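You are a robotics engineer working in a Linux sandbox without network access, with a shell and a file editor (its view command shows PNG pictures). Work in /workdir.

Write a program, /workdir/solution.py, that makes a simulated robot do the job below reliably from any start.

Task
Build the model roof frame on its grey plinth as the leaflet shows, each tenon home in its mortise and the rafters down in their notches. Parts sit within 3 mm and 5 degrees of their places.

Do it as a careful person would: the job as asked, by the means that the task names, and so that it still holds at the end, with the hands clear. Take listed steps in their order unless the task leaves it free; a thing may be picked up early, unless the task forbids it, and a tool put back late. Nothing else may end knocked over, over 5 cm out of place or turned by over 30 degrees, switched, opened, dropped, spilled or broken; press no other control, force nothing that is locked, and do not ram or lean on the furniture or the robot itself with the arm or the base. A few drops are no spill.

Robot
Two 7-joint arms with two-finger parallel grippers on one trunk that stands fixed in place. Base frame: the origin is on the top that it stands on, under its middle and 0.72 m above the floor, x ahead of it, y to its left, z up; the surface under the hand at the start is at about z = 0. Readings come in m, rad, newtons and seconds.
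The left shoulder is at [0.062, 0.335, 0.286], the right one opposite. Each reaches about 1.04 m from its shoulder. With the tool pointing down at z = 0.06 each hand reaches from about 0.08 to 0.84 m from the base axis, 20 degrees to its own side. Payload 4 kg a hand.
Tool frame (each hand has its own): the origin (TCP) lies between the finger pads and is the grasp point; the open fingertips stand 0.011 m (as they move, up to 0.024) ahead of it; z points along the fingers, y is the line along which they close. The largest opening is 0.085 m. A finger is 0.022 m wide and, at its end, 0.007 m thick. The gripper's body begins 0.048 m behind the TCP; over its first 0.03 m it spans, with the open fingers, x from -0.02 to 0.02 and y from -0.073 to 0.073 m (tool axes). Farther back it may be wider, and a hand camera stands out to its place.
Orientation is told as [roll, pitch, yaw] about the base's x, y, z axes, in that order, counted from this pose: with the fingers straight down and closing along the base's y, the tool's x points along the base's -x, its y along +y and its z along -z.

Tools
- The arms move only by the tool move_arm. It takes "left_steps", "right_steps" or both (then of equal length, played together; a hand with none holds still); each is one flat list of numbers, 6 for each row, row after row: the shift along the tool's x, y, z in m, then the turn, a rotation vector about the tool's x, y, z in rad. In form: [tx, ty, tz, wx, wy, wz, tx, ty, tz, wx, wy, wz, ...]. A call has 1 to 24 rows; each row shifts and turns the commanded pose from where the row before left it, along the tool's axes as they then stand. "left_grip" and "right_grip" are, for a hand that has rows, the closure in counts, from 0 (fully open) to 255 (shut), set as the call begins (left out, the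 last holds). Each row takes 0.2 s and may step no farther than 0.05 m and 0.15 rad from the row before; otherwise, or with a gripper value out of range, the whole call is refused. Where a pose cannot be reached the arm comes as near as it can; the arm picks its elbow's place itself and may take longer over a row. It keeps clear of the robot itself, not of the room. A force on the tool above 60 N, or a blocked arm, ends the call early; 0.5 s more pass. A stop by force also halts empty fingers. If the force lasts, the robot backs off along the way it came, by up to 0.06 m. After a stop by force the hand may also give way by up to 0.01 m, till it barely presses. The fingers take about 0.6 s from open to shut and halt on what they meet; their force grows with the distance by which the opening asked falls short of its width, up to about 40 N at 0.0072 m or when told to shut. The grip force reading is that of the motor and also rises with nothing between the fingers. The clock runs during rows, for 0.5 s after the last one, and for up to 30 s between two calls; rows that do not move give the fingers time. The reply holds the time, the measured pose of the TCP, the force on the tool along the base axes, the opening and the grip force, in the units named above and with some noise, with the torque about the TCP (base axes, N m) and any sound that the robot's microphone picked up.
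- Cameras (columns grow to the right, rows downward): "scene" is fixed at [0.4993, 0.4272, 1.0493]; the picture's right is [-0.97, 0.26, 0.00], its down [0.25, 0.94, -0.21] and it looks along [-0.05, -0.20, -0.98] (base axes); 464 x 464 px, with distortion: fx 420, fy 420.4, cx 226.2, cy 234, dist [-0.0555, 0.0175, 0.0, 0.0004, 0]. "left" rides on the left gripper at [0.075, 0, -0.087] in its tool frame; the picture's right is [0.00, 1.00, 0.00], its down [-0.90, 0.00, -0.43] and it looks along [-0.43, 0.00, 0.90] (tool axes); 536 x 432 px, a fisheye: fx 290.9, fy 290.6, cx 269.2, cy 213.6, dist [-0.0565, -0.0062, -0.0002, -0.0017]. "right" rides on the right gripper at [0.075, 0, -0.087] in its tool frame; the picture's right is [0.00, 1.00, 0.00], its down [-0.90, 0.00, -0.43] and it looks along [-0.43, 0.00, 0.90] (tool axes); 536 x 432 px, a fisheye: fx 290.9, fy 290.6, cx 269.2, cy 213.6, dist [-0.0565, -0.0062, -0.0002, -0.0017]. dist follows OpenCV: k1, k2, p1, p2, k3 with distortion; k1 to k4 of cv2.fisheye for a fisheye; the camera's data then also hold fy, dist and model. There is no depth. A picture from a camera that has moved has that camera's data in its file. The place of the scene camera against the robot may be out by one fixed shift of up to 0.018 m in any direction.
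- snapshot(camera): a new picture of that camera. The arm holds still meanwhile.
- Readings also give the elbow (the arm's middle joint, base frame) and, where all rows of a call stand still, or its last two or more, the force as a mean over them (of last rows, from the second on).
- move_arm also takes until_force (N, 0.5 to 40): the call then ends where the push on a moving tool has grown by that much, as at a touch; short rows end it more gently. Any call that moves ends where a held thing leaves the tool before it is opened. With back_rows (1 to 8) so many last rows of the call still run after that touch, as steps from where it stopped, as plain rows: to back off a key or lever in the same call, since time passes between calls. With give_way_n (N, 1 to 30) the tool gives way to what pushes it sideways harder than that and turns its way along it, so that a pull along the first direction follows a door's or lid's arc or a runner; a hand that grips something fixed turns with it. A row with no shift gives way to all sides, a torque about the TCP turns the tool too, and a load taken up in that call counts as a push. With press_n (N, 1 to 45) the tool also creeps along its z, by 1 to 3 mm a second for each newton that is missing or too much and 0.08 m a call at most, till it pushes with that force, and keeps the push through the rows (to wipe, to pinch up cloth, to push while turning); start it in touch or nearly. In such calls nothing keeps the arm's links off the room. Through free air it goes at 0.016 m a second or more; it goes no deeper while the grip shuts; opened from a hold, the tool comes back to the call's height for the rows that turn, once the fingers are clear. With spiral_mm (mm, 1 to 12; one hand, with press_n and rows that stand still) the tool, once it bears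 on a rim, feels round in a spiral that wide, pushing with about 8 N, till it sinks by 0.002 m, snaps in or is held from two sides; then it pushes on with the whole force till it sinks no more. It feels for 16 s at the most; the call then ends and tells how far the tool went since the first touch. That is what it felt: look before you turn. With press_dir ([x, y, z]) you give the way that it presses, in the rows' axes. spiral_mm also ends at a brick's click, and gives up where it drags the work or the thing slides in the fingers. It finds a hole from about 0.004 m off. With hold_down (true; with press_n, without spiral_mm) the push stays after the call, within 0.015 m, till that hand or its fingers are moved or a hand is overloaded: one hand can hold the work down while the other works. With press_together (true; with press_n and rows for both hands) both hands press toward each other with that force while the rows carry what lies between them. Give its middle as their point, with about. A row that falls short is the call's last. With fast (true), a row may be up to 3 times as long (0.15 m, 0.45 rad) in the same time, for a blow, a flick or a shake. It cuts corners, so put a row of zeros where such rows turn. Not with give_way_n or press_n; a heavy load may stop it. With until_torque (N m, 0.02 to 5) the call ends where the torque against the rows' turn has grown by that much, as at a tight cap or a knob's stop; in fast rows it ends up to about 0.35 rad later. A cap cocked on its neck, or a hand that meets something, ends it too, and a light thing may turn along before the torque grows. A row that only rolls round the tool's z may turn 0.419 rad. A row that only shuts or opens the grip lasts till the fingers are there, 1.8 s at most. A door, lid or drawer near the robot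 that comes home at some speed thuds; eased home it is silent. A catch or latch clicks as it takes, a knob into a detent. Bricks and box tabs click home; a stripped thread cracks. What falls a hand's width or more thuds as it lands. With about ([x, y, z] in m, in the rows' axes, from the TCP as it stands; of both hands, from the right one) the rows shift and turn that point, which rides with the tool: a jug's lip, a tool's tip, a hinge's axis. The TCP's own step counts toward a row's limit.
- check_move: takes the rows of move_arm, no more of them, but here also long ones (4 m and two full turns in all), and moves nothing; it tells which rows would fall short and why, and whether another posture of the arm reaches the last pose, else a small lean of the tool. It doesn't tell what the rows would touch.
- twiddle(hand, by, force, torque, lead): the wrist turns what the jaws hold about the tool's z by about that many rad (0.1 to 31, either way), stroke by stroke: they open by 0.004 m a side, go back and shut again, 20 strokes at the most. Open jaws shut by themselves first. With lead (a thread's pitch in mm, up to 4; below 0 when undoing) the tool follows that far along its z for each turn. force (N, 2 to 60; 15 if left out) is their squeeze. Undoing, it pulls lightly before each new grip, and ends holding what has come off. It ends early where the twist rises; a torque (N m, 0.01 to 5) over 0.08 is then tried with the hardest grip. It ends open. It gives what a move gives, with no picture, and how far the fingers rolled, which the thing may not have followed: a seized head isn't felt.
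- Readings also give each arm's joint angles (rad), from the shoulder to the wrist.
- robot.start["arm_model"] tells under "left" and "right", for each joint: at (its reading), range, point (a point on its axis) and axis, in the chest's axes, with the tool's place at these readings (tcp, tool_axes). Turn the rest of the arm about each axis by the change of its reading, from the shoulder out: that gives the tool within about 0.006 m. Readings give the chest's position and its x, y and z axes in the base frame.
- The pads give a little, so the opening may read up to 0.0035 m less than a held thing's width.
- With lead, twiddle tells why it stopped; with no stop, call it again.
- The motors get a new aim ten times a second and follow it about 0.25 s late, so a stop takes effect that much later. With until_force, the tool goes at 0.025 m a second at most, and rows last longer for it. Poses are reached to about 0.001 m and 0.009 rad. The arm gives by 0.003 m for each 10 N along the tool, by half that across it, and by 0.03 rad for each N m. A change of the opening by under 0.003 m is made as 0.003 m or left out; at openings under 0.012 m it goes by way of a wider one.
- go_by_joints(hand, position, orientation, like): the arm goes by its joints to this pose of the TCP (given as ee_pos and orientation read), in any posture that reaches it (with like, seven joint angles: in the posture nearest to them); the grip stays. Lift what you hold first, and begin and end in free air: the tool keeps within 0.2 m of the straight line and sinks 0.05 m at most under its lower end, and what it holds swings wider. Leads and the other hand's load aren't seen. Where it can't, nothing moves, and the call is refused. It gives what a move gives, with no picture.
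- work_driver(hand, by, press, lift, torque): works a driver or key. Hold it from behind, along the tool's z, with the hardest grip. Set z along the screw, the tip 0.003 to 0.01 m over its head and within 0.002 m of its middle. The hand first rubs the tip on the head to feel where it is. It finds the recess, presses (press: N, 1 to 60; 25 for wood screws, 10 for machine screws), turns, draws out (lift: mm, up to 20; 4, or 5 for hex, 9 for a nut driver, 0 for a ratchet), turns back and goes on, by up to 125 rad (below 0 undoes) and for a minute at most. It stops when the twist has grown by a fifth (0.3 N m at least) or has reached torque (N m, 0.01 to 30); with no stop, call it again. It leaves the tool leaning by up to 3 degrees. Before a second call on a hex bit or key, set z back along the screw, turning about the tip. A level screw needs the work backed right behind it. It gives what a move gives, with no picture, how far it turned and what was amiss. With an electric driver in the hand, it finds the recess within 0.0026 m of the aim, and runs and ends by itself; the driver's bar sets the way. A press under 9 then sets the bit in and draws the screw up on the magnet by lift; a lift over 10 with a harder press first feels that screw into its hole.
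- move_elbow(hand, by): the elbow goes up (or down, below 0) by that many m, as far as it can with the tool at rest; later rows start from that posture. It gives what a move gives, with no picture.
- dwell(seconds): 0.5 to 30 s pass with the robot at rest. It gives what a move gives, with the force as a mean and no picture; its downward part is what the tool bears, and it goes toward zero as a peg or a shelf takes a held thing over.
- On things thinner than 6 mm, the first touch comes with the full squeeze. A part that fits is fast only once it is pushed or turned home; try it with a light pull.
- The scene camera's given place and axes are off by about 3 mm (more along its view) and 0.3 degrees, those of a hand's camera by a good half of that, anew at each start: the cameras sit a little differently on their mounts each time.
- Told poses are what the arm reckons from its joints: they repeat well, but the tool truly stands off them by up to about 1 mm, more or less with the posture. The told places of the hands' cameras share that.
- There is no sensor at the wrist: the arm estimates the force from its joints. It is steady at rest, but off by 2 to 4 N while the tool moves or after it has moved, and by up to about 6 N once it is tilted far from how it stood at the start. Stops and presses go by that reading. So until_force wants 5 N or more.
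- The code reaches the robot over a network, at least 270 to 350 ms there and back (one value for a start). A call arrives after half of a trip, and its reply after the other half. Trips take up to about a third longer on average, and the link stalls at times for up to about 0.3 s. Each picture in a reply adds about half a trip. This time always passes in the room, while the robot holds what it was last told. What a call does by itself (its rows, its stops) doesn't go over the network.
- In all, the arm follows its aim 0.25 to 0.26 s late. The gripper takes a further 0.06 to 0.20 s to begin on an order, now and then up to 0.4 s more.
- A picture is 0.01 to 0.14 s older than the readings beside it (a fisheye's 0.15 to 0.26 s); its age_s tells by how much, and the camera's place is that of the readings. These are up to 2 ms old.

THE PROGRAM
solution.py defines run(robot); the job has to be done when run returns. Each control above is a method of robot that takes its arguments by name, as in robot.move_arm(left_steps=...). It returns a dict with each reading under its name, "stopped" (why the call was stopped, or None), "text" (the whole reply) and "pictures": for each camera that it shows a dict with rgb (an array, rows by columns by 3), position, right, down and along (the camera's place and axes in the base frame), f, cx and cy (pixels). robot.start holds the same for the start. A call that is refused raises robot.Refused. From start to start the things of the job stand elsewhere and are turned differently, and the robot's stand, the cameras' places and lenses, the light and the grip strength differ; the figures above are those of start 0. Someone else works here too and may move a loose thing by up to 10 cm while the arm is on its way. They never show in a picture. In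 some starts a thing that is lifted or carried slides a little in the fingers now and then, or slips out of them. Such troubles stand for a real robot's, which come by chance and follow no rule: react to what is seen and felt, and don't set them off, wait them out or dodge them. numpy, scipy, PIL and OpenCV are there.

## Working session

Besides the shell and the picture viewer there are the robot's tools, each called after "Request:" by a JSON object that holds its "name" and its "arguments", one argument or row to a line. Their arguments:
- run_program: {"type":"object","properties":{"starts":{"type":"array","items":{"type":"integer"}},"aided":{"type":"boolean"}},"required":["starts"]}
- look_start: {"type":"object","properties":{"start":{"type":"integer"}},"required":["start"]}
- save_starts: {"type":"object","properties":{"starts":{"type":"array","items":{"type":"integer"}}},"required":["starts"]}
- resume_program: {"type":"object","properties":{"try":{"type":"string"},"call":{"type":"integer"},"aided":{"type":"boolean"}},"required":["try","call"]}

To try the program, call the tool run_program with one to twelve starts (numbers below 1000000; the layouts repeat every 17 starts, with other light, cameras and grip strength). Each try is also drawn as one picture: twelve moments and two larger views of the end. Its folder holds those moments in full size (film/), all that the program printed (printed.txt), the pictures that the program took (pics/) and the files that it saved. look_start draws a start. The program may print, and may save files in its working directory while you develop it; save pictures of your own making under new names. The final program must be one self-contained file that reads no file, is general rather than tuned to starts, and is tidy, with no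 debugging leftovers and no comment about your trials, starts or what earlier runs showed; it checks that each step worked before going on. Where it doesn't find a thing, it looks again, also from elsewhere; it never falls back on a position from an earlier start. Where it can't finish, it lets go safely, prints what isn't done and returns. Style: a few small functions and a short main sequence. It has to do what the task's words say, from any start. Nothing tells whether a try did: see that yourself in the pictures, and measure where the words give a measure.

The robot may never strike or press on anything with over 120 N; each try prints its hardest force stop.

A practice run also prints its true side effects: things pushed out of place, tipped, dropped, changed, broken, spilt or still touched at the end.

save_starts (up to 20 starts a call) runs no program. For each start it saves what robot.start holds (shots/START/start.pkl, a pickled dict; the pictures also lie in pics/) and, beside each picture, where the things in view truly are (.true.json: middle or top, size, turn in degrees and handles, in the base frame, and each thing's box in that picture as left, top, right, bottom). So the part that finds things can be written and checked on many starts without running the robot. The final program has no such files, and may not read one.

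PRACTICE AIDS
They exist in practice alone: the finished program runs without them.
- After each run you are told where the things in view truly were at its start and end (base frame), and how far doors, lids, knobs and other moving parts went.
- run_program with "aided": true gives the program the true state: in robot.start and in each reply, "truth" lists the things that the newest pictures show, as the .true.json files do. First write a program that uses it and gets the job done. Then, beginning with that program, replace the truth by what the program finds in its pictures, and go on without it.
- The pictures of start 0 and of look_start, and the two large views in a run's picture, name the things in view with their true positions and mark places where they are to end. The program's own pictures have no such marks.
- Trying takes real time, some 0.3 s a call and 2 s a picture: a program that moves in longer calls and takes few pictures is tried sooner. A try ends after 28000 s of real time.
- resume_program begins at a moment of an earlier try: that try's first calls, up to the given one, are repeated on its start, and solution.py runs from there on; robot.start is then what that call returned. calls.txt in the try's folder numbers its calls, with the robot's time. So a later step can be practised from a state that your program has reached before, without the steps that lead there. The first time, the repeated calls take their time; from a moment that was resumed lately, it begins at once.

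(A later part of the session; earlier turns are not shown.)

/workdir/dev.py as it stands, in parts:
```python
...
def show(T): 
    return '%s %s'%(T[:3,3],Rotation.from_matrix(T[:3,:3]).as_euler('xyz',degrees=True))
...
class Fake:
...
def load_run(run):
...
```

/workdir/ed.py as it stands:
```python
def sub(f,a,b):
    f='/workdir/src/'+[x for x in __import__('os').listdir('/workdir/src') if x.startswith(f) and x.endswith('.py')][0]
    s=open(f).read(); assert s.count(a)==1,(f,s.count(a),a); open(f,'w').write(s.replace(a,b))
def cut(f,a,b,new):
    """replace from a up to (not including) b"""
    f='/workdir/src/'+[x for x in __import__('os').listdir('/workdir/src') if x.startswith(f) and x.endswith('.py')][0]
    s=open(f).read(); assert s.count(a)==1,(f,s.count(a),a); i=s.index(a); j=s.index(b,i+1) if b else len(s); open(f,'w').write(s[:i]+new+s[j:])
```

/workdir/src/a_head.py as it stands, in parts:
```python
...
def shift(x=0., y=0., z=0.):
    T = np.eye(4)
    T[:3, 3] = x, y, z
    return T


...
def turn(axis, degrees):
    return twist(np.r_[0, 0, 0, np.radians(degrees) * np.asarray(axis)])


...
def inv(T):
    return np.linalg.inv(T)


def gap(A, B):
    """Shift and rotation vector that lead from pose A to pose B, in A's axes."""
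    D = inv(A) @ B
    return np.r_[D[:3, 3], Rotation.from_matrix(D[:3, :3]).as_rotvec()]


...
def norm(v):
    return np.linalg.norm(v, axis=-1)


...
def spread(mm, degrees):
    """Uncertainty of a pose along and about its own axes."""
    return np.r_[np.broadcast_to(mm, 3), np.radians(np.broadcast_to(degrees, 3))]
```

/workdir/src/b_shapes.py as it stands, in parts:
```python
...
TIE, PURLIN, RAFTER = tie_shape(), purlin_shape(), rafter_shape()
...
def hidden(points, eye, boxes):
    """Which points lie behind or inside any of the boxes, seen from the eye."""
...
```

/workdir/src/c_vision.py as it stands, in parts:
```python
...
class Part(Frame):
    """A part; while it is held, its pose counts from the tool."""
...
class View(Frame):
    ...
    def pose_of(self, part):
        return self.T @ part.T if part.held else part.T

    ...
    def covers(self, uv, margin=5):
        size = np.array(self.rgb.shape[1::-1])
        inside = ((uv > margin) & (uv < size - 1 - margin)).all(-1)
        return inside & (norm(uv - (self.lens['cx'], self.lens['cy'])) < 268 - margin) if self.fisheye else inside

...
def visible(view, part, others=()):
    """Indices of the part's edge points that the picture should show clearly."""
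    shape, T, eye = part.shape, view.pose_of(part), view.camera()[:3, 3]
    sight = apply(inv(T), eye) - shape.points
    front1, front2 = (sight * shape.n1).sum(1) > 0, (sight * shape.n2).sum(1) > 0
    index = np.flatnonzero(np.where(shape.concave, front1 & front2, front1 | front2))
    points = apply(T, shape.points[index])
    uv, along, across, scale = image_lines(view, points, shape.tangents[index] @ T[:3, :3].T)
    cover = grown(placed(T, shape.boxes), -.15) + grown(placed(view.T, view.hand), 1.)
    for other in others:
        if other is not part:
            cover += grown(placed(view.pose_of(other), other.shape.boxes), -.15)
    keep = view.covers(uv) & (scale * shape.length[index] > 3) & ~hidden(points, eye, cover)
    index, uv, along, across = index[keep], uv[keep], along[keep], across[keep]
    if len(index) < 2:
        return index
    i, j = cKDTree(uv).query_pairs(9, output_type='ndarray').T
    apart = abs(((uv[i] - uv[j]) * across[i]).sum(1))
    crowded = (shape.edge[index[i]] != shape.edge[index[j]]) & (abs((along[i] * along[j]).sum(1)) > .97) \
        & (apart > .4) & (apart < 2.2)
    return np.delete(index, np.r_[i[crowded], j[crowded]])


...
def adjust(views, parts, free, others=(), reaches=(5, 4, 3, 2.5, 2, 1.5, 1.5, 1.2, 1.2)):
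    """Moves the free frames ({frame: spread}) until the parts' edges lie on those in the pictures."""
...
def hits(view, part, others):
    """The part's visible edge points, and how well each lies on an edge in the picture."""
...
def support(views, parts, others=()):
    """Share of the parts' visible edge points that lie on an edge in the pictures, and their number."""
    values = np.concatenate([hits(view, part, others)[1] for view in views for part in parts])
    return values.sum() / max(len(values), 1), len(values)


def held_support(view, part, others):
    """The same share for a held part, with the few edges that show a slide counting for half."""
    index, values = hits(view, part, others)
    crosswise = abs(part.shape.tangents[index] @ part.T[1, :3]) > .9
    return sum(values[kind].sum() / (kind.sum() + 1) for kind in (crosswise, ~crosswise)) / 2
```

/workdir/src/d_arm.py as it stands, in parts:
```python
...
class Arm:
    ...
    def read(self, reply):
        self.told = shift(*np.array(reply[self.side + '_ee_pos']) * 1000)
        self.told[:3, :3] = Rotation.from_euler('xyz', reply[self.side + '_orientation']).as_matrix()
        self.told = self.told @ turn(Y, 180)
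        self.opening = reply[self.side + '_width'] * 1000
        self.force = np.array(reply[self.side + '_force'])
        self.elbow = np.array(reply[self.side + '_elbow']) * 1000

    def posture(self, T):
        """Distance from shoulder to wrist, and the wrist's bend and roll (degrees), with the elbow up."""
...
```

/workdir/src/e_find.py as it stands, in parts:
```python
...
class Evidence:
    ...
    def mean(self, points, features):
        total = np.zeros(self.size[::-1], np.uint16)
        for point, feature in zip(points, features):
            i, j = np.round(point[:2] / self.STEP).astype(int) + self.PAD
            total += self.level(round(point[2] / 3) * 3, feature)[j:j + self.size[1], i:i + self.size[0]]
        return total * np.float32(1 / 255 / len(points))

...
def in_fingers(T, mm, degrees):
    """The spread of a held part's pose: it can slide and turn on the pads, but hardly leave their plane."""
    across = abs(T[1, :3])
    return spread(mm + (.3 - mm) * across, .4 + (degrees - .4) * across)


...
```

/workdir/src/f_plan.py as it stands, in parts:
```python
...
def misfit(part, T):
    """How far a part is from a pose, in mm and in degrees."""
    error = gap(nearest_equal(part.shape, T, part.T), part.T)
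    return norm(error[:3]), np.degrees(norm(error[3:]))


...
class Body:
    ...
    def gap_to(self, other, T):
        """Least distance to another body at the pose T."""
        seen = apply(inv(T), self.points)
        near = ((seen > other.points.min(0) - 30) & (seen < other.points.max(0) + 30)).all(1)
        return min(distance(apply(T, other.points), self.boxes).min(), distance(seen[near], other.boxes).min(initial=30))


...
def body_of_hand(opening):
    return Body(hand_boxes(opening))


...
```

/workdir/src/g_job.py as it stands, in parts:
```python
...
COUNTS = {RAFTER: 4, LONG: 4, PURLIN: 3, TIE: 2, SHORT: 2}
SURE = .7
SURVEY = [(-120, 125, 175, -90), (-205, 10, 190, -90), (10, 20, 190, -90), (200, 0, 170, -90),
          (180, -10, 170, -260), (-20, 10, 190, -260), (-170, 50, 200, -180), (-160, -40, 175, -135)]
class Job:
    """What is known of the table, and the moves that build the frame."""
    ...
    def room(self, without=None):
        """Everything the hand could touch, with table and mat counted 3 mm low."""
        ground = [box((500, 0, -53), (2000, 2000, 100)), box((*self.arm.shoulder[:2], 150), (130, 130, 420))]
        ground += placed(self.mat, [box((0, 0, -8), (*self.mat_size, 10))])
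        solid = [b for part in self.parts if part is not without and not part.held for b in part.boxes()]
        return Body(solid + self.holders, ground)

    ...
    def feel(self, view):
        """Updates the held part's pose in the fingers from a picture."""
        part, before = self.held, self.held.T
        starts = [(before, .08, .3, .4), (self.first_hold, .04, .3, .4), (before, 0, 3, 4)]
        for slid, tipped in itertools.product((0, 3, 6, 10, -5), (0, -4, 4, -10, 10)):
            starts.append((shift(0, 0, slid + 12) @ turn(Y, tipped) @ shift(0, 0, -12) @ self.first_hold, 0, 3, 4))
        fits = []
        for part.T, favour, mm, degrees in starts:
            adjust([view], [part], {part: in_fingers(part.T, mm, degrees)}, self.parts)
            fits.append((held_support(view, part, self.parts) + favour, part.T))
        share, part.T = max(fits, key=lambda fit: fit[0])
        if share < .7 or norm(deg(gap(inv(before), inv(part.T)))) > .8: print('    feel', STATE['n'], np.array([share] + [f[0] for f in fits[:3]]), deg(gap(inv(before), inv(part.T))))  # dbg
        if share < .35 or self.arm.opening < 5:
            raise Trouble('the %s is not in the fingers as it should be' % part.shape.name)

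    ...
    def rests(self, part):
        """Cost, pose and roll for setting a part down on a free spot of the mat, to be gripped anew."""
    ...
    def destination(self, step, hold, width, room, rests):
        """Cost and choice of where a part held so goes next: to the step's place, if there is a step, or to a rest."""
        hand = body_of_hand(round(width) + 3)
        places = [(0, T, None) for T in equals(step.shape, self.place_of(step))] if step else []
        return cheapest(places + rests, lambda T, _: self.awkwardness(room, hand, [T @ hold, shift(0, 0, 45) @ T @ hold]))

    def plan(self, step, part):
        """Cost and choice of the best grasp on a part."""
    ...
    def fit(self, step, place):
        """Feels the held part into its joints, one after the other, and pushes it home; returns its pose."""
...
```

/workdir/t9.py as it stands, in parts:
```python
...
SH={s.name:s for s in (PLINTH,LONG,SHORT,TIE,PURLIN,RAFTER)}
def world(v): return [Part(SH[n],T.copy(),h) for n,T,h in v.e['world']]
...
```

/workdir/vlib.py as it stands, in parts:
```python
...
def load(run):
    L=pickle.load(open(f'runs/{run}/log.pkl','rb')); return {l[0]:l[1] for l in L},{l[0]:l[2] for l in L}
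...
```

View /workdir/v/a.png

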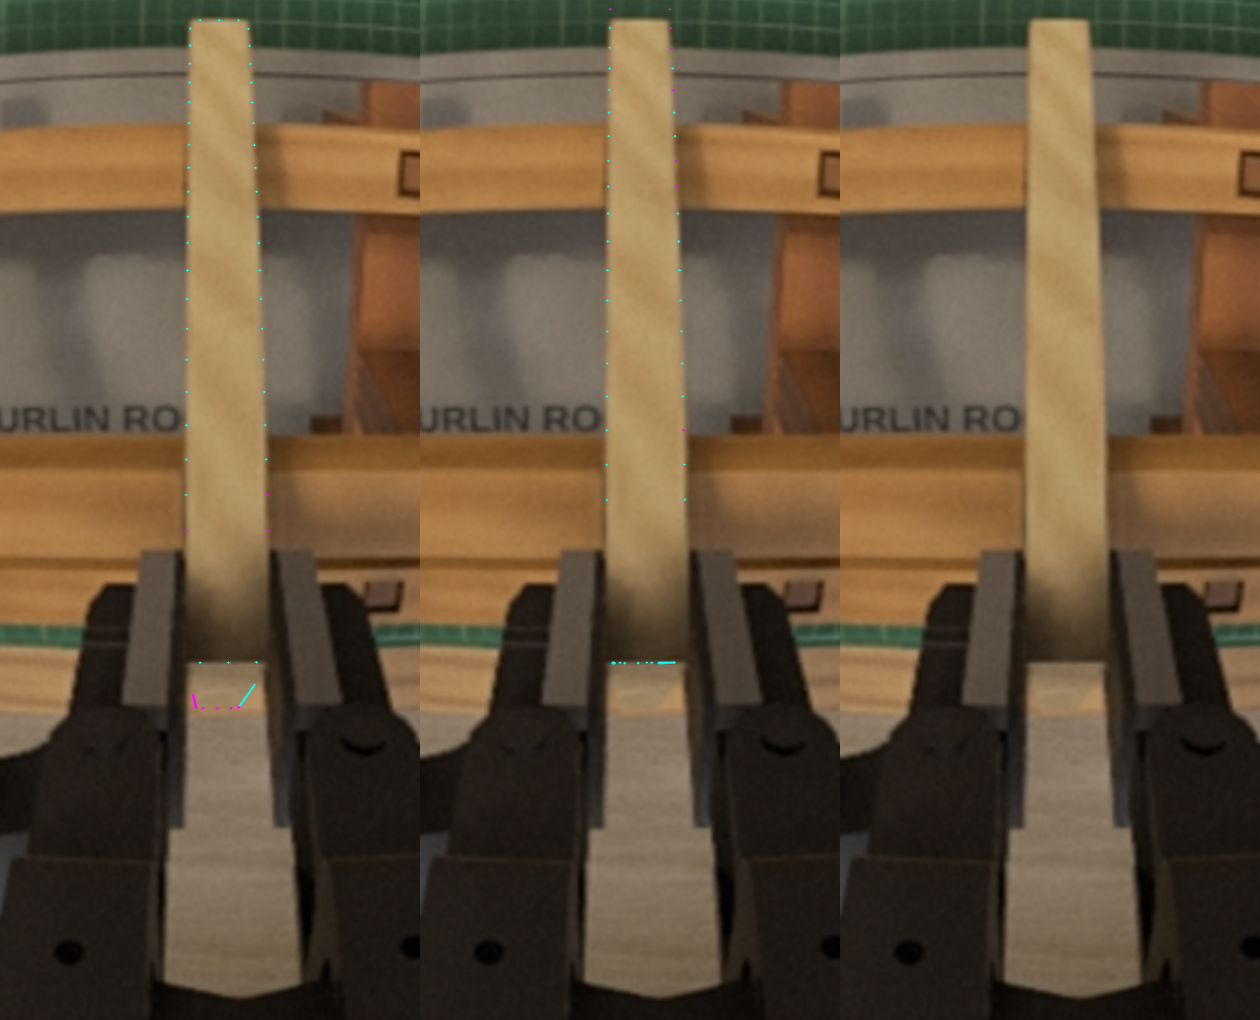

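```bash
cd /workdir; cat > t31.py <<'EOF'
from t9 import *
import dev,io,contextlib; dev.STATE={"n":0}
NAME={'long post':'long model post','short post':'short model post','tie beam':'model tie beam','notched beam':'notched model beam','rafter pair':'model rafter pair'}
def things(e):
    t=e['truth']
    if not t: return []
    th=t['things'] if isinstance(t,dict) and 'things' in t else t
    if isinstance(th,dict): th=[x for v in th.values() for x in (v['things'] if isinstance(v,dict) else v)]
    return th
if __name__=='__main__':
  for run in sys.argv[1:]:
    d,arm,V=load_run(run); job=Job(Fake(d['start'])); cur=None; E=[]; S=[]
    for v in V:
        if not v.e['world']: continue
        W=world(v)
        if not W or not W[-1].held: cur=None; continue
        arm.mount.T=v.e['mount']; job.arm.opening=v.e['read']['left_width']*1000
        if cur is None: cur=W[-1]; job.first_hold=cur.T
        job.plinth,job.loose,job.held=W[0],W[1:-1],cur
        o=io.StringIO()
        try:
            with contextlib.redirect_stdout(o): job.feel(v)
        except Trouble as t: print(run,v.e['n'],t)
        c=v.pose_of(cur)[:3,3]; T=[x for x in things(v.e) if x['name']==NAME[cur.shape.name]]
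        if not T: continue
        x=min(T,key=lambda x:norm(np.array(x['centre'])*1000-c)); err=(c-np.array(x['centre'])*1000)@v.T[:3,:3]
        tilt=np.degrees(np.arccos(v.pose_of(cur)[2,2]))
        E.append(norm(err))
        if norm(err)>2.6 or abs(tilt-x['tilt'])>3: print(run,v.e['n'],cur.shape.name,err,'tilt %.0f'%tilt,x['tilt'],o.getvalue().strip()[:90])
    print(run,len(E),'mean err %.2f'%np.mean(E))
EOF
ls runs | tail -12; (python t31.py 016_start31 016_start28 016_start20 > /tmp/o1 &  python t31.py 014_start33 014_start30 016_start35 > /tmp/o2; wait); cat /tmp/o1 /tmp/o2
```

```text
013_start22
013_start26
014_start18
014_start29
014_start30
014_start33
015_start34
015_start39
016_start20
016_start28
016_start31
016_start35
016_start31 279 rafter pair [1.11 1.09 5.15] tilt 7 1 feel 0 [0.85 0.84 0.79 0.63] [ 5.94  0.28 -5.18  0.33 -6.21 -0.01]
016_start31 313 rafter pair [0.74 0.68 4.35] tilt 6 0 feel 0 [0.9  0.79 0.75 0.71] [ 5.75  0.08 -5.04  0.22 -6.06  0.12]
016_start31 317 rafter pair [2.34 0.73 2.59] tilt 6 0 feel 0 [0.82 0.81 0.6  0.71] [ 4.24  0.1  -3.66  0.19 -5.95  0.04]
016_start31 319 rafter pair [0.82 1.13 2.97] tilt 1 3 
016_start31 339 rafter pair [2.11 0.61 3.24] tilt 6 0 feel 0 [0.92 0.9  0.71 0.82] [ 4.76 -0.04 -4.19 -0.03 -5.95  0.03]
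016_start31 341 rafter pair [-1.13  0.59  3.28] tilt 0 2 
016_start31 87 mean err 1.41
016_start28 232 notched beam [ 0.08 -0.03 -0.68] tilt 0 4 
016_start28 234 notched beam [-0.09  0.45 -0.87] tilt 0 4 
016_start28 255 rafter pair [-1.31  1.42 -3.31] tilt 0 0 
016_start28 312 rafter pair [ 2.05 -0.94  5.81] tilt 7 1 feel 0 [0.88 0.7  0.75 0.74] [ 6.68  0.2  -4.39  0.05 -6.5  -0.34]
016_start28 314 rafter pair [2.14 0.09 5.55] tilt 7 1 
016_start28 316 rafter pair [ 1.51 -0.46  4.55] tilt 0 6 
016_start28 318 rafter pair [ 1.37 -0.2   4.79] tilt 0 6 
016_start28 320 rafter pair [0.23 0.   4.44] tilt 0 4 
016_start28 90 mean err 1.36
016_start20 45 long post [ 1.69  1.1  -1.79] tilt 0 0 
016_start20 264 notched beam [ 2.45  1.97 -0.51] tilt 45 46 
016_start20 282 notched beam [ 2.17  1.58 -0.43] tilt 45 46 
016_start20 84 mean err 1.66
014_start33 119 tie beam [-0.84  0.86  0.22] tilt 0 180 feel 0 [0.94 0.9  0.86 0.94] [-0.79 -0.38  0.15 -0.08 -0.21 -0.07]
014_start33 121 tie beam [ 0.13 -0.38 -0.45] tilt 0 179 
014_start33 124 tie beam [-0.59 -0.17  0.3 ] tilt 0 180 
014_start33 126 tie beam [ 0.2   0.42 -0.27] tilt 0 180 
014_start33 128 tie beam [-0.11 -0.07 -0.46] tilt 4 176 
014_start33 130 tie beam [-0.29  0.81 -0.94] tilt 1 179 
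014_start33 132 tie beam [-0.31  0.55 -0.78] tilt 0 180 
014_start33 229 short post [-1.48  0.4   2.24] tilt 1 0 feel 0 [0.87 0.55 0.51 0.87] [ 0.37  0.04 -3.07 -0.08 -0.74 -0.03]
014_start33 303 rafter pair [-3.83  0.11 -2.57] tilt 3 0 feel 0 [0.91 0.48 0.43 0.81] [-0.02  0.05 -2.29  0.04  2.5  -0.09]
014_start33 305 rafter pair [-4.39  0.05  0.48] tilt 0 3 
014_start33 307 rafter pair [-5.5   0.37 -3.34] tilt 1 2 feel 0 [0.85 0.74 0.6  0.67] [ 1.21 -0.07  4.17 -0.08  0.49 -0.06]
014_start33 309 rafter pair [-4.4   0.69 -3.94] tilt 1 1 
014_start33 311 rafter pair [-3.74 -0.21 -2.44] tilt 1 1 feel 0 [0.91 0.55 0.77 0.42] [-0.52  0.06 -1.36  0.06  0.61  0.01]
014_start33 313 rafter pair [-2.51 -0.23  1.17] tilt 1 1 feel 0 [0.86 0.45 0.37 0.3 ] [ 0.22  0.1  -3.24  0.04 -1.47 -0.04]
014_start33 350 rafter pair [1.39 0.57 6.38] tilt 7 0 feel 0 [0.89 0.75 0.74 0.73] [ 6.76  0.27 -5.72  0.24 -6.94 -0.01]
014_start33 352 rafter pair [1.57 0.26 6.02] tilt 0 7 
014_start33 354 rafter pair [ 1.87 -0.2   6.43] tilt 0 7 
014_start33 372 rafter pair [1.33 0.54 5.46] tilt 7 0 feel 0 [0.9  0.77 0.73 0.7 ] [ 7.34  0.12 -5.24  0.   -6.87 -0.2 ]
014_start33 374 rafter pair [ 1.95 -0.03  6.  ] tilt 7 0 
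014_start33 376 rafter pair [ 0.54 -0.02  5.6 ] tilt 0 7 
014_start33 94 mean err 1.59
014_start30 213 notched beam [ 0.08  0.94 -0.18] tilt 76 86 
014_start30 215 notched beam [ 0.81  1.81 -1.19] tilt 40 47 
014_start30 85 mean err 1.05
016_start35 65 long post [ 0.09  0.86 -3.31] tilt 6 3 feel 0 [0.79 0.73 0.73 0.68] [ 2.75 -0.02  2.37 -0.05 -5.16  0.04]
016_start35 67 long post [-0.9   0.76 -2.58] tilt 1 2 
016_start35 69 long post [-0.68 -0.13 -2.58] tilt 1 2 
016_start35 71 long post [-0.47 -0.11 -2.66] tilt 0 2 
016_start35 73 long post [-0.6  -0.01 -2.57] tilt 0 2 
016_start35 121 the tie beam is not in the fingers as it should be
016_start35 121 tie beam [ -4.33  -5.32 -14.88] tilt 90 89 feel 0 [0.25 0.11 0.07 0.03] [ 0.02 -0.04  4.5  -0.01 -4.12  0.  ]
016_start35 126 tie beam [ -4.86  -2.93 -15.1 ] tilt 90 91 feel 0 [0.45 0.45 0.13 0.42] [ 0.43 -0.59  0.15 -0.22 -0.21  0.16]
016_start35 128 the tie beam is not in the fingers as it should be
016_start35 128 tie beam [ -5.46  -3.22 -14.59] tilt 90 91 feel 0 [0.34 0.34 0.07 0.25] [ 0.15 -0.26  0.   -0.1  -0.14  0.1 ]
016_start35 130 tie beam [ 2.24 -3.55 -7.46] tilt 90 91 feel 0 [0.46 0.41 0.33 0.45] [  1.96   0.88 -11.73   0.29  -6.81  -0.25]
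016_start35 132 tie beam [ 1.18 -3.31 -8.79] tilt 90 91 feel 0 [0.53 0.26 0.11 0.51] [-0.81 -0.02  3.24 -0.01  1.53 -0.  ]
016_start35 134 tie beam [ 0.25 -5.57 -3.02] tilt 90 91 feel 0 [0.38 0.28 0.23 0.2 ] [ 0.75 -0.01 -6.21  0.01  0.16 -0.03]
016_start35 136 tie beam [ 1.21 -5.96 -2.01] tilt 90 91 feel 0 [0.45 0.31 0.07 0.45] [-2.73  0.   -0.61 -0.01  1.14 -0.  ]
016_start35 138 tie beam [ 1.98 -4.59 -1.76] tilt 90 91 feel 0 [0.5  0.5  0.42 0.48] [-0.1  -0.1   0.03 -0.09  0.09  0.22]
016_start35 140 tie beam [ 2.02 -2.75 -3.18] tilt 90 91 feel 0 [0.42 0.39 0.13 0.36] [ 0.04  0.43  0.78  0.21 -0.7  -0.3 ]
016_start35 141 tie beam [ 2.05 -2.77 -3.15] tilt 90 91 feel 0 [0.49 0.49 0.23 0.4 ] [-0.03 -0.1  -0.02 -0.05  0.    0.08]
016_start35 251 long post [-0.1   1.99 -1.94] tilt 93 90 feel 0 [0.81 0.79 0.75 0.7 ] [ 0.89 -0.15 -0.45 -0.01 -3.37 -0.12]
016_start35 253 long post [ 0.66  0.49 -0.5 ] tilt 90 86 
016_start35 62 mean err 2.72
```

```bash
cd /workdir; cat > /tmp/e5.py <<'EOF'
from ed import *
sub('c', '''    keep = view.covers(uv) & (scale * shape.length[index] > 3) & ~hidden(points, eye, cover)
''', '''    end_on = abs((sight * shape.tangents).sum(1) / norm(sight))[index] > .98
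    keep = view.covers(uv) & (scale * shape.length[index] > 3) & ~end_on & ~hidden(points, eye, cover)
''')
cut('c', 'def held_support', None, '''def held_hits(view, part, others):
    """Hits and number of a held part's edge points: the few that show a slide in the fingers, and the others."""
    index, values = hits(view, part, others)
    crosswise = abs(part.shape.tangents[index] @ part.T[1, :3]) > .9
    return np.array([(values[kind].sum(), kind.sum()) for kind in (crosswise, ~crosswise)]).T


''')
cut('g', '        starts = [(before, .08', "        if share < .7 or", '''        starts = [(before, .3, .4), (self.first_hold, .3, .4), (before, 3, 4)]
        for slid, tipped in itertools.product((0, 3, 6, 10, -5), (0, -4, 4, -10, 10)):
            starts.append((shift(0, 0, slid + 12) @ turn(Y, tipped) @ shift(0, 0, -12) @ self.first_hold, 3, 4))
        fits, expected = [], held_hits(view, part, self.parts)[1]
        for part.T, mm, degrees in starts:
            adjust([view], [part], {part: in_fingers(part.T, mm, degrees)}, self.parts)
            found, count = held_hits(view, part, self.parts)
            change = min(norm(gap(inv(T), inv(part.T)) * (1, 1, 1, 57, 57, 57)) + extra for T, extra in ((before, 0), (self.first_hold, 1)))
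            fits.append((np.mean(found / (np.maximum(count, expected) + 1)) - PEN * min(change, CAP), part.T))
        share, part.T = max(fits, key=lambda fit: fit[0])
''')
sub('g', 'SURE = .7', 'SURE = .7\nPEN, CAP = .025, 6')
sub('g', 'if share < .35 or', 'if share < .25 or')
EOF
python /tmp/e5.py; (python t31.py 016_start31 016_start28 016_start20 014_start29 > /tmp/o1 &  python t31.py 014_start33 014_start30 016_start35 > /tmp/o2; wait); cat /tmp/o1 /tmp/o2 | grep -v 'start33 1[123]. tie'
```

```text
016_start31 87 mean err 1.29
016_start28 232 notched beam [ 0.13 -0.06 -0.9 ] tilt 0 4 
016_start28 234 notched beam [-0.08  0.44 -0.96] tilt 0 4 
016_start28 255 rafter pair [-1.31  1.42 -3.31] tilt 0 0 
016_start28 90 mean err 1.12
016_start20 45 long post [ 1.69  1.1  -1.79] tilt 0 0 
016_start20 264 notched beam [ 2.37  1.9  -0.61] tilt 45 46 
016_start20 282 notched beam [ 2.13  1.58 -0.45] tilt 45 46 
016_start20 84 mean err 1.70
014_start29 92 mean err 1.00
014_start33 303 rafter pair [-3.54  0.09 -3.01] tilt 3 0 feel 0 [0.8  0.39 0.38 0.76] [-0.31  0.1  -1.83  0.08  2.51 -0.1 ]
014_start33 305 rafter pair [-4.07  0.04  0.07] tilt 0 3 
014_start33 307 rafter pair [-3.64  0.4   0.24] tilt 0 2 
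014_start33 309 rafter pair [-4.23  0.69 -1.29] tilt 1 1 feel 0 [0.78 0.49 0.32 0.57] [1.04 0.04 0.91 0.02 0.66 0.01]
014_start33 311 rafter pair [-3.1  -0.23 -0.31] tilt 2 1 feel 0 [0.72 0.49 0.53 0.68] [-2.22 -0.   -0.75 -0.01  1.68  0.06]
014_start33 313 rafter pair [-3.75 -0.2   0.15] tilt 3 1 feel 0 [0.77 0.63 0.27 0.77] [-0.56  0.    0.02 -0.    0.87  0.02]
014_start33 94 mean err 1.18
014_start30 213 notched beam [ 0.08  0.94 -0.18] tilt 76 86 
014_start30 215 notched beam [ 0.81  1.81 -1.19] tilt 40 47 
014_start30 85 mean err 1.05
016_start35 121 the tie beam is not in the fingers as it should be
016_start35 121 tie beam [ -4.33  -5.32 -14.88] tilt 90 89 feel 0 [0.1  0.03 0.03 0.02] [ 0.02 -0.04  4.5  -0.01 -4.12  0.  ]
016_start35 126 tie beam [ -4.86  -2.93 -15.1 ] tilt 90 91 feel 0 [0.35 0.35 0.06 0.35] [ 0.43 -0.59  0.15 -0.22 -0.21  0.16]
016_start35 128 tie beam [ -5.84  -3.6  -15.12] tilt 90 91 feel 0 [0.26 0.25 0.   0.23] [ 1.09  0.6   0.24  0.2  -0.64 -0.13]
016_start35 130 tie beam [ 2.24 -3.55 -7.46] tilt 90 91 feel 0 [0.31 0.14 0.15 0.27] [  0.91  -0.03 -11.97   0.    -6.31  -0.  ]
016_start35 132 tie beam [ 1.06 -3.29 -6.51] tilt 90 91 feel 0 [0.48 0.17 0.03 0.48] [-0.13 -0.21  0.6  -0.09  1.03  0.11]
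016_start35 134 tie beam [ 0.25 -5.57 -3.02] tilt 90 91 feel 0 [0.29 0.24 0.12 0.22] [-0.03  0.18 -3.58  0.08  0.66 -0.14]
016_start35 136 tie beam [ 1.21 -5.96 -2.01] tilt 90 91 feel 0 [ 0.38  0.22 -0.    0.38] [-2.73  0.   -0.61 -0.01  1.14 -0.  ]
016_start35 138 tie beam [ 1.88 -4.59 -1.7 ] tilt 90 91 feel 0 [0.45 0.41 0.21 0.45] [-0.59 -0.12  0.28 -0.11  0.52  0.23]
016_start35 140 tie beam [ 2.02 -2.75 -3.18] tilt 90 91 feel 0 [0.38 0.36 0.05 0.33] [ 0.53  0.45  0.53  0.23 -1.13 -0.31]
016_start35 141 tie beam [ 2.05 -2.77 -3.15] tilt 90 91 feel 0 [0.4  0.4  0.1  0.39] [-0.03 -0.1  -0.02 -0.05  0.    0.08]
016_start35 253 long post [ 0.41  0.44 -0.16] tilt 90 86 feel 0 [0.81 0.69 0.7  0.79] [ 1.24  0.17  0.2   0.1  -1.36  0.1 ]
016_start35 62 mean err 2.58
```

```bash
cd /workdir; cat > t32.py <<'EOF'
from t9 import *
import dev; dev.STATE={"n":0}
def load_job(run,n):
    d=pickle.load(open(f'runs/{run}/saves.pkl','rb')); s=d['saves'][n]; job=Job(Fake(d['start'])); un=lambda p:p and Part(SH[p[0]],p[1],p[2])
    job.arm.read(s['last']); job.arm.aim=s['aim']; job.arm.mount.T=s['mount']; job.arm.mount.white=s['white']
    job.mat,job.mat_size,job.plinth,job.held,job.holders=s['mat'],s['mat_size'],un(s['plinth']),un(s['held']),s['holders']
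    job.first_hold=s['first_hold']; job.tries=s.get('tries',2); job.built={job.steps[i]:un(p) for i,p in s['built']}; job.loose=[un(p) for p in s['loose']]
    return job
if __name__=='__main__':
    job=load_job('016_start20',229); room=job.room(); h=inv(job.held.T); hand=body_of_hand(21)
    for c,T,roll in job.rests(job.held):
        P=T@h
        print('%.0f'%c,show(T),roll,'|',show(P@turn(Y,180)),'%.2f'%P[2,2],np.round(job.arm.posture(P)),np.round(job.arm.posture(shift(0,0,45)@P)),'%.1f'%(room.gap_to(hand,P)))
    job=load_job('016_start20',221); part=[p for p in job.loose if p.shape is PURLIN][0]
    for c,T,roll in job.rests(part)[::4]: print(c,show(T))
    c,(_,reach,hold,w,sl)=job.plan(job.steps[10],part); print(c,show(hold@turn(Y,180))); d=job.destination(None,hold,18,job.room(part),job.rests(part)); print(d[0],show(d[1][1]),job.arm.posture(d[1][1]@hold),job.room(part).gap_to(hand,d[1][1]@hold))
    print(job.robot.start['arm_model']['left']['range'])
EOF
python t32.py
```

```text
-1 [700.49 211.48  20.91] [40.    0.   89.42] -40 | [711.5  228.3   34.32] [-49.87 -33.06 -57.5 ] -0.54 [ 806.  119. -109.] [ 802.  122. -112.] -2.5
-1 [700.49 211.48  20.91] [-40.    -0.   -90.58] -40 | [711.64 194.44  33.92] [ 50.28 -33.04  56.31] -0.54 [874. 130.  96.] [871. 133.  98.] -3.0
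-1 [700.49 211.48  20.91] [ 40.     0.   -90.58] -40 | [689.48 194.67  34.32] [-49.87 -33.06 122.5 ] -0.54 [613.  69.  -3.] [608.  70.   0.] -25.0
-1 [700.49 211.48  20.91] [-40.     0.    89.42] -40 | [689.35 228.53  33.92] [  50.28  -33.04 -123.69] -0.54 [512.  53.  20.] [507.  53.  14.] -9.6
87 [700.49 211.48  18.  ] [90.    0.   89.42] 0 | [717.9  228.24  18.31] [-89.8   -0.01 -45.19] -0.00 [ 924.  139. -154.] [ 912.  140. -157.] -47.6
87 [700.49 211.48  18.  ] [-90.     0.   -90.58] 0 | [717.56 194.38  17.69] [90.2   0.01 44.02] 0.00 [983. 152. 145.] [972. 153. 150.] -48.8
87 [700.49 211.48  18.  ] [ 90.     0.   -90.58] 0 | [683.08 194.73  18.31] [-89.8   -0.01 134.81] -0.00 [602.  88. -68.] [584.  88. -67.] -47.6
87 [700.49 211.48  18.  ] [-90.     0.    89.42] 0 | [683.43 228.59  17.69] [  90.2     0.01 -135.98] 0.00 [503.  90.  89.] [481.  89.  88.] -48.8
-0 [501.65 325.52  20.91] [40.    0.   -0.58] -40 | [518.46 314.51  34.32] [ -49.87  -33.06 -147.5 ] -0.54 [702. 118. -30.] [698. 120. -29.] -40.7
-0 [501.65 325.52  20.91] [-40.    -0.   179.42] -40 | [484.6  314.37  33.92] [ 50.28 -33.04 -33.69] -0.54 [272.  66.  29.] [262.  63.  37.] -37.6
-0 [501.65 325.52  20.91] [ 40.     0.   179.42] -40 | [484.83 336.53  34.32] [-49.87 -33.06  32.5 ] -0.54 [265.  67. -28.] [254.  63. -35.] -2.5
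-0 [501.65 325.52  20.91] [-40.    -0.    -0.58] -40 | [518.69 336.67  33.92] [ 50.28 -33.04 146.31] -0.54 [701. 117.  30.] [696. 119.  29.] -3.0
88 [501.65 325.52  18.  ] [90.    0.   -0.58] 0 | [518.4  308.11  18.31] [ -89.8    -0.01 -135.19] -0.00 [768. 148. -41.] [754. 150. -36.] -47.6
88 [501.65 325.52  18.  ] [-90.     0.   179.42] 0 | [484.54 308.46  17.69] [ 90.2    0.01 -45.98] 0.00 [415.  89.  71.] [387.  89.  72.] -48.8
88 [501.65 325.52  18.  ] [ 90.     0.   179.42] 0 | [484.9  342.93  18.31] [-89.8   -0.01  44.81] -0.00 [407.  89. -69.] [379.  89. -70.] -47.6
88 [501.65 325.52  18.  ] [-90.    -0.    -0.58] 0 | [518.75 342.58  17.69] [ 90.2    0.01 134.02] 0.00 [766. 147.  40.] [751. 149.  35.] -48.8
0 [561.64 324.91  20.91] [40.    0.   -0.58] -40 | [578.46 313.9   34.32] [ -49.87  -33.06 -147.5 ] -0.54 [760. 136. -19.] [757. 139. -17.] -13.1
0 [561.64 324.91  20.91] [-40.    -0.   179.42] -40 | [544.6  313.76  33.92] [ 50.28 -33.04 -33.69] -0.54 [320.  62.  41.] [311.  59.  47.] -40.8
0 [561.64 324.91  20.91] [ 40.     0.   179.42] -40 | [544.83 335.92  34.32] [-49.87 -33.06  32.5 ] -0.54 [313.  62. -40.] [304.  59. -46.] -2.5
0 [561.64 324.91  20.91] [-40.    -0.    -0.58] -40 | [578.69 336.06  33.92] [ 50.28 -33.04 146.31] -0.54 [759. 136.  18.] [755. 139.  16.] -3.0
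88 [561.64 324.91  18.  ] [90.    0.   -0.58] 0 | [578.4  307.5   18.31] [ -89.8    -0.01 -135.19] -0.00 [822. 148. -38.] [808. 149. -33.] -47.6
88 [561.64 324.91  18.  ] [-90.     0.   179.42] 0 | [544.54 307.84  17.69] [ 90.2    0.01 -45.98] 0.00 [447.  91.  79.] [422.  91.  80.] -48.8
88 [561.64 324.91  18.  ] [ 90.     0.   179.42] 0 | [544.89 342.32  18.31] [-89.8   -0.01  44.81] -0.00 [440.  91. -77.] [415.  91. -79.] -47.6
88 [561.64 324.91  18.  ] [-90.    -0.    -0.58] 0 | [578.75 341.97  17.69] [ 90.2    0.01 134.02] 0.00 [820. 147.  37.] [806. 149.  32.] -48.8
0 [621.64 324.3   20.91] [40.    0.   -0.58] -40 | [638.46 313.28  34.32] [ -49.87  -33.06 -147.5 ] -0.54 [819. 136. -18.] [815. 139. -16.] -2.5
0 [621.64 324.3   20.91] [-40.    -0.   179.42] -40 | [604.6  313.15  33.92] [ 50.28 -33.04 -33.69] -0.54 [371.  57.  51.] [363.  54.  57.] -40.3
0 [621.64 324.3   20.91] [ 40.     0.   179.42] -40 | [604.82 335.31  34.32] [-49.87 -33.06  32.5 ] -0.54 [366.  57. -50.] [358.  54. -56.] -2.5
0 [621.64 324.3   20.91] [-40.    -0.    -0.58] -40 | [638.68 335.44  33.92] [ 50.28 -33.04 146.31] -0.54 [817. 136.  17.] [814. 139.  15.] -3.0
88 [621.64 324.3   18.  ] [90.    0.   -0.58] 0 | [638.39 306.89  18.31] [ -89.8    -0.01 -135.19] -0.00 [876. 147. -35.] [864. 149. -30.] -47.6
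88 [621.64 324.3   18.  ] [-90.     0.   179.42] 0 | [604.54 307.23  17.69] [ 90.2    0.01 -45.98] 0.00 [485.  91.  87.] [462.  90.  89.] -48.8
88 [621.64 324.3   18.  ] [ 90.     0.   179.42] 0 | [604.89 341.7   18.31] [-89.8   -0.01  44.81] -0.00 [479.  90. -86.] [455.  90. -88.] -47.6
88 [621.64 324.3   18.  ] [-90.    -0.    -0.58] 0 | [638.74 341.36  17.69] [ 90.2    0.01 134.02] 0.00 [874. 147.  34.] [862. 148.  29.] -48.8
-1 [661.64 323.89  20.91] [40.    0.   -0.58] -40 | [678.46 312.88  34.32] [ -49.87  -33.06 -147.5 ] -0.54 [858. 136. -17.] [855. 139. -15.] -2.5
-1 [661.64 323.89  20.91] [-40.    -0.   179.42] -40 | [644.6  312.74  33.92] [ 50.28 -33.04 -33.69] -0.54 [407.  54.  58.] [399.  51.  64.] -40.0
-1 [661.64 323.89  20.91] [ 40.     0.   179.42] -40 | [644.82 334.9   34.32] [-49.87 -33.06  32.5 ] -0.54 [402.  53. -57.] [395.  51. -63.] -2.5
-1 [661.64 323.89  20.91] [-40.    -0.    -0.58] -40 | [678.68 335.03  33.92] [ 50.28 -33.04 146.31] -0.54 [857. 136.  16.] [853. 139.  14.] -3.0
87 [661.64 323.89  18.  ] [90.    0.   -0.58] 0 | [678.39 306.48  18.31] [ -89.8    -0.01 -135.19] -0.00 [913. 147. -33.] [901. 148. -28.] -47.6
87 [661.64 323.89  18.  ] [-90.     0.   179.42] 0 | [644.54 306.82  17.69] [ 90.2    0.01 -45.98] 0.00 [513.  89.  93.] [491.  89.  95.] -48.8
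87 [661.64 323.89  18.  ] [ 90.     0.   179.42] 0 | [644.89 341.3   18.31] [-89.8   -0.01  44.81] -0.00 [507.  89. -92.] [485.  89. -94.] -47.6
87 [661.64 323.89  18.  ] [-90.    -0.    -0.58] 0 | [678.74 340.95  17.69] [ 90.2    0.01 134.02] 0.00 [911. 147.  32.] [899. 148.  27.] -48.8
-0 [721.64 323.27  20.91] [40.    0.   -0.58] -40 | [738.45 312.26  34.32] [ -49.87  -33.06 -147.5 ] -0.54 [917. 136. -16.] [914. 139. -14.] -2.5
-0 [721.64 323.27  20.91] [-40.    -0.   179.42] -40 | [704.59 312.13  33.92] [ 50.28 -33.04 -33.69] -0.54 [461.  49.  68.] [455.  47.  74.] -40.4
-0 [721.64 323.27  20.91] [ 40.     0.   179.42] -40 | [704.82 334.29  34.32] [-49.87 -33.06  32.5 ] -0.54 [457.  48. -67.] [451.  46. -73.] -2.5
-0 [721.64 323.27  20.91] [-40.    -0.    -0.58] -40 | [738.68 334.42  33.92] [ 50.28 -33.04 146.31] -0.54 [916. 136.  15.] [912. 139.  13.] -3.0
88 [721.64 323.27  18.  ] [90.    0.   -0.58] 0 | [738.39 305.87  18.31] [ -89.8    -0.01 -135.19] -0.00 [968. 147. -30.] [957. 148. -26.] -47.6
88 [721.64 323.27  18.  ] [-90.     0.   179.42] 0 | [704.53 306.21  17.69] [ 90.2    0.01 -45.98] 0.00 [557.  87. 102.] [537.  86. 103.] -48.8
88 [721.64 323.27  18.  ] [ 90.     0.   179.42] 0 | [704.88 340.68  18.31] [-89.8   -0.01  44.81] -0.00 [ 552.   86. -101.] [ 531.   86. -102.] -47.6
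88 [721.64 323.27  18.  ] [-90.    -0.    -0.58] 0 | [738.74 340.34  17.69] [ 90.2    0.01 134.02] 0.00 [967. 146.  30.] [955. 147.  25.] -48.8
37.087252638486014 [501.65 325.52  17.  ] [ 0.    0.   -0.58]
36.93367665696499 [561.64 324.91  17.  ] [ 0.    0.   -0.58]
37.16601611886321 [621.64 324.3   17.  ] [ 0.    0.   -0.58]
36.676706828460276 [661.64 323.89  17.  ] [ 0.    0.   -0.58]
37.117397082209735 [700.49 211.48  17.  ] [ 0.    0.   89.42]
38.40887062682182 [721.64 323.27  17.  ] [ 0.    0.   -0.58]
59.00339548528761 [16.97 -0.   18.24] [  0. -45. 180.]
39.015199458600485 [721.64 323.27  17.  ] [  0.     0.   179.42] (np.float64(427.710993232475), np.float64(26.336550710968645), np.float64(0.5007532053328646)) 4.294053701983106
[[-3.05433, 3.05433], [-2.19911, 2.19911], [-3.05433, 3.05433], [0.03491, 2.53073], [-3.05433, 3.05433], [-2.04204, 2.04204], [-3.05433, 3.05433]]
```

```bash
cd /workdir; cat > t33.py <<'EOF'
from t9 import *
import dev; dev.STATE={"n":0}
for run in sys.argv[1:]:
    d,arm,V=load_run(run); job=Job(Fake(d['start'])); low=[]
    for v in V:
        if not v.e['world']: continue
        W=world(v)
        if not W or not W[-1].held: continue
        P=W[0]; r=inv(P.T)@v.T
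        if abs(r[0,3])>150 or abs(r[1,3])>110: continue
        B=[p for p in W[1:-1] if any(s.shape is p.shape and misfit(p,P.T@s.pose)[0]<4 for s in job.steps)]
        arm.mount.T=v.e['mount']
        adjust([v],[P]+B,{v:spread(.6,.06)},W)
        for p in [P]+B:
            s,c=support([v],[p],W)
            if c>=8: low.append((round(s,2),c,p.shape.name[:2],v.e['n'],round((s*c+6)/(c+6),2)))
    low.sort(key=lambda x:x[-1]); print(run,len(low),*['%.2f/%d %s %d (%.2f),'%x for x in low[:14 if '35' not in run else 45]])
EOF
(python t33.py 016_start31 016_start28 016_start20 014_start29 > /tmp/o1 &  python t33.py 014_start33 014_start30 016_start35 > /tmp/o2; wait); cat /tmp/o1 /tmp/o2
```

```text
016_start31 474 0.26/61 ti 200 (0.33), 0.25/36 no 315 (0.35), 0.27/46 sh 315 (0.35), 0.27/47 sh 227 (0.36), 0.30/50 ti 202 (0.38), 0.32/47 sh 229 (0.40), 0.17/12 lo 126 (0.44), 0.43/88 lo 96 (0.46), 0.30/20 lo 231 (0.46), 0.44/184 no 258 (0.46), 0.14/10 lo 273 (0.46), 0.24/14 no 341 (0.47), 0.47/208 no 315 (0.48), 0.42/46 sh 319 (0.48),
016_start28 443 0.21/44 sh 320 (0.31), 0.12/12 lo 109 (0.41), 0.35/44 sh 318 (0.43), 0.43/188 no 320 (0.44), 0.14/9 lo 312 (0.48), 0.25/12 lo 188 (0.50), 0.44/51 ti 295 (0.50), 0.33/18 sh 334 (0.50), 0.46/56 lo 164 (0.52), 0.43/32 sh 312 (0.52), 0.51/209 no 318 (0.52), 0.46/38 lo 291 (0.54), 0.49/52 ti 297 (0.54), 0.48/48 sh 299 (0.54),
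016_start20 262 0.00/12 lo 106 (0.33), 0.41/72 sh 264 (0.46), 0.44/41 ti 216 (0.51), 0.40/15 sh 284 (0.57), 0.51/29 lo 144 (0.59), 0.58/52 lo 176 (0.62), 0.44/12 lo 284 (0.63), 0.46/13 ti 286 (0.63), 0.56/25 lo 148 (0.65), 0.62/90 sh 212 (0.65), 0.41/8 sh 244 (0.66), 0.63/69 sh 264 (0.66), 0.64/56 ti 258 (0.67), 0.64/46 lo 196 (0.68),
014_start29 470 0.17/36 ra 389 (0.29), 0.36/124 no 391 (0.39), 0.39/132 no 389 (0.42), 0.46/190 no 371 (0.47), 0.46/196 no 367 (0.48), 0.25/12 lo 190 (0.50), 0.39/22 ti 297 (0.52), 0.46/50 sh 367 (0.52), 0.47/34 lo 361 (0.55), 0.47/36 no 367 (0.55), 0.53/77 sh 299 (0.56), 0.51/50 sh 371 (0.56), 0.55/171 no 383 (0.57), 0.52/40 sh 361 (0.59),
014_start33 513 0.12/129 ra 354 (0.16), 0.17/146 ra 330 (0.20), 0.18/163 ra 346 (0.20), 0.17/162 ra 348 (0.20), 0.16/129 ra 352 (0.20), 0.09/44 ra 374 (0.20), 0.17/118 ra 332 (0.21), 0.17/118 ra 334 (0.21), 0.10/37 sh 352 (0.23), 0.11/37 sh 354 (0.23), 0.12/37 sh 350 (0.25), 0.27/142 no 380 (0.30), 0.26/88 no 313 (0.31), 0.20/35 sh 360 (0.32),
014_start30 439 0.12/30 sh 304 (0.26), 0.25/32 sh 300 (0.37), 0.26/30 sh 302 (0.38), 0.35/23 sh 277 (0.48), 0.31/17 sh 277 (0.49), 0.15/8 lo 298 (0.51), 0.48/44 sh 233 (0.54), 0.48/52 ti 281 (0.54), 0.44/25 ti 327 (0.55), 0.55/190 no 262 (0.56), 0.52/50 ti 279 (0.57), 0.54/74 ra 323 (0.57), 0.36/11 lo 260 (0.59), 0.56/54 lo 149 (0.60),
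016_start35 139 0.04/43 lo 176 (0.15), 0.00/25 lo 198 (0.19), 0.14/81 lo 172 (0.20), 0.14/83 lo 174 (0.20), 0.16/83 lo 178 (0.21), 0.11/47 lo 196 (0.21), 0.19/83 lo 176 (0.24), 0.16/61 lo 194 (0.24), 0.18/73 ti 204 (0.24), 0.16/48 lo 194 (0.25), 0.19/60 lo 289 (0.26), 0.23/80 lo 182 (0.28), 0.22/70 ti 196 (0.28), 0.24/83 lo 180 (0.29), 0.20/44 lo 196 (0.30), 0.24/62 ti 200 (0.30), 0.25/74 ti 194 (0.31), 0.25/74 ti 202 (0.31), 0.11/21 lo 204 (0.31), 0.25/72 lo 303 (0.31), 0.27/62 lo 293 (0.33), 0.21/32 lo 180 (0.34), 0.27/56 ti 182 (0.34), 0.21/29 lo 200 (0.35), 0.21/26 lo 182 (0.36), 0.33/77 ti 198 (0.37), 0.32/55 lo 178 (0.38), 0.34/61 ti 174 (0.40), 0.39/120 ti 176 (0.42), 0.36/65 lo 291 (0.42), 0.36/46 lo 172 (0.43), 0.40/107 ti 178 (0.43), 0.45/108 ti 180 (0.48), 0.35/23 lo 303 (0.48), 0.46/110 pl 291 (0.49), 0.47/120 ti 172 (0.50), 0.39/20 lo 174 (0.53), 0.45/19 lo 182 (0.58), 0.48/16 lo 202 (0.62), 0.63/134 pl 289 (0.64), 0.63/101 pl 293 (0.65), 0.67/81 lo 196 (0.69), 0.65/53 lo 202 (0.69), 0.65/47 lo 204 (0.69), 0.68/120 lo 85 (0.70),
```

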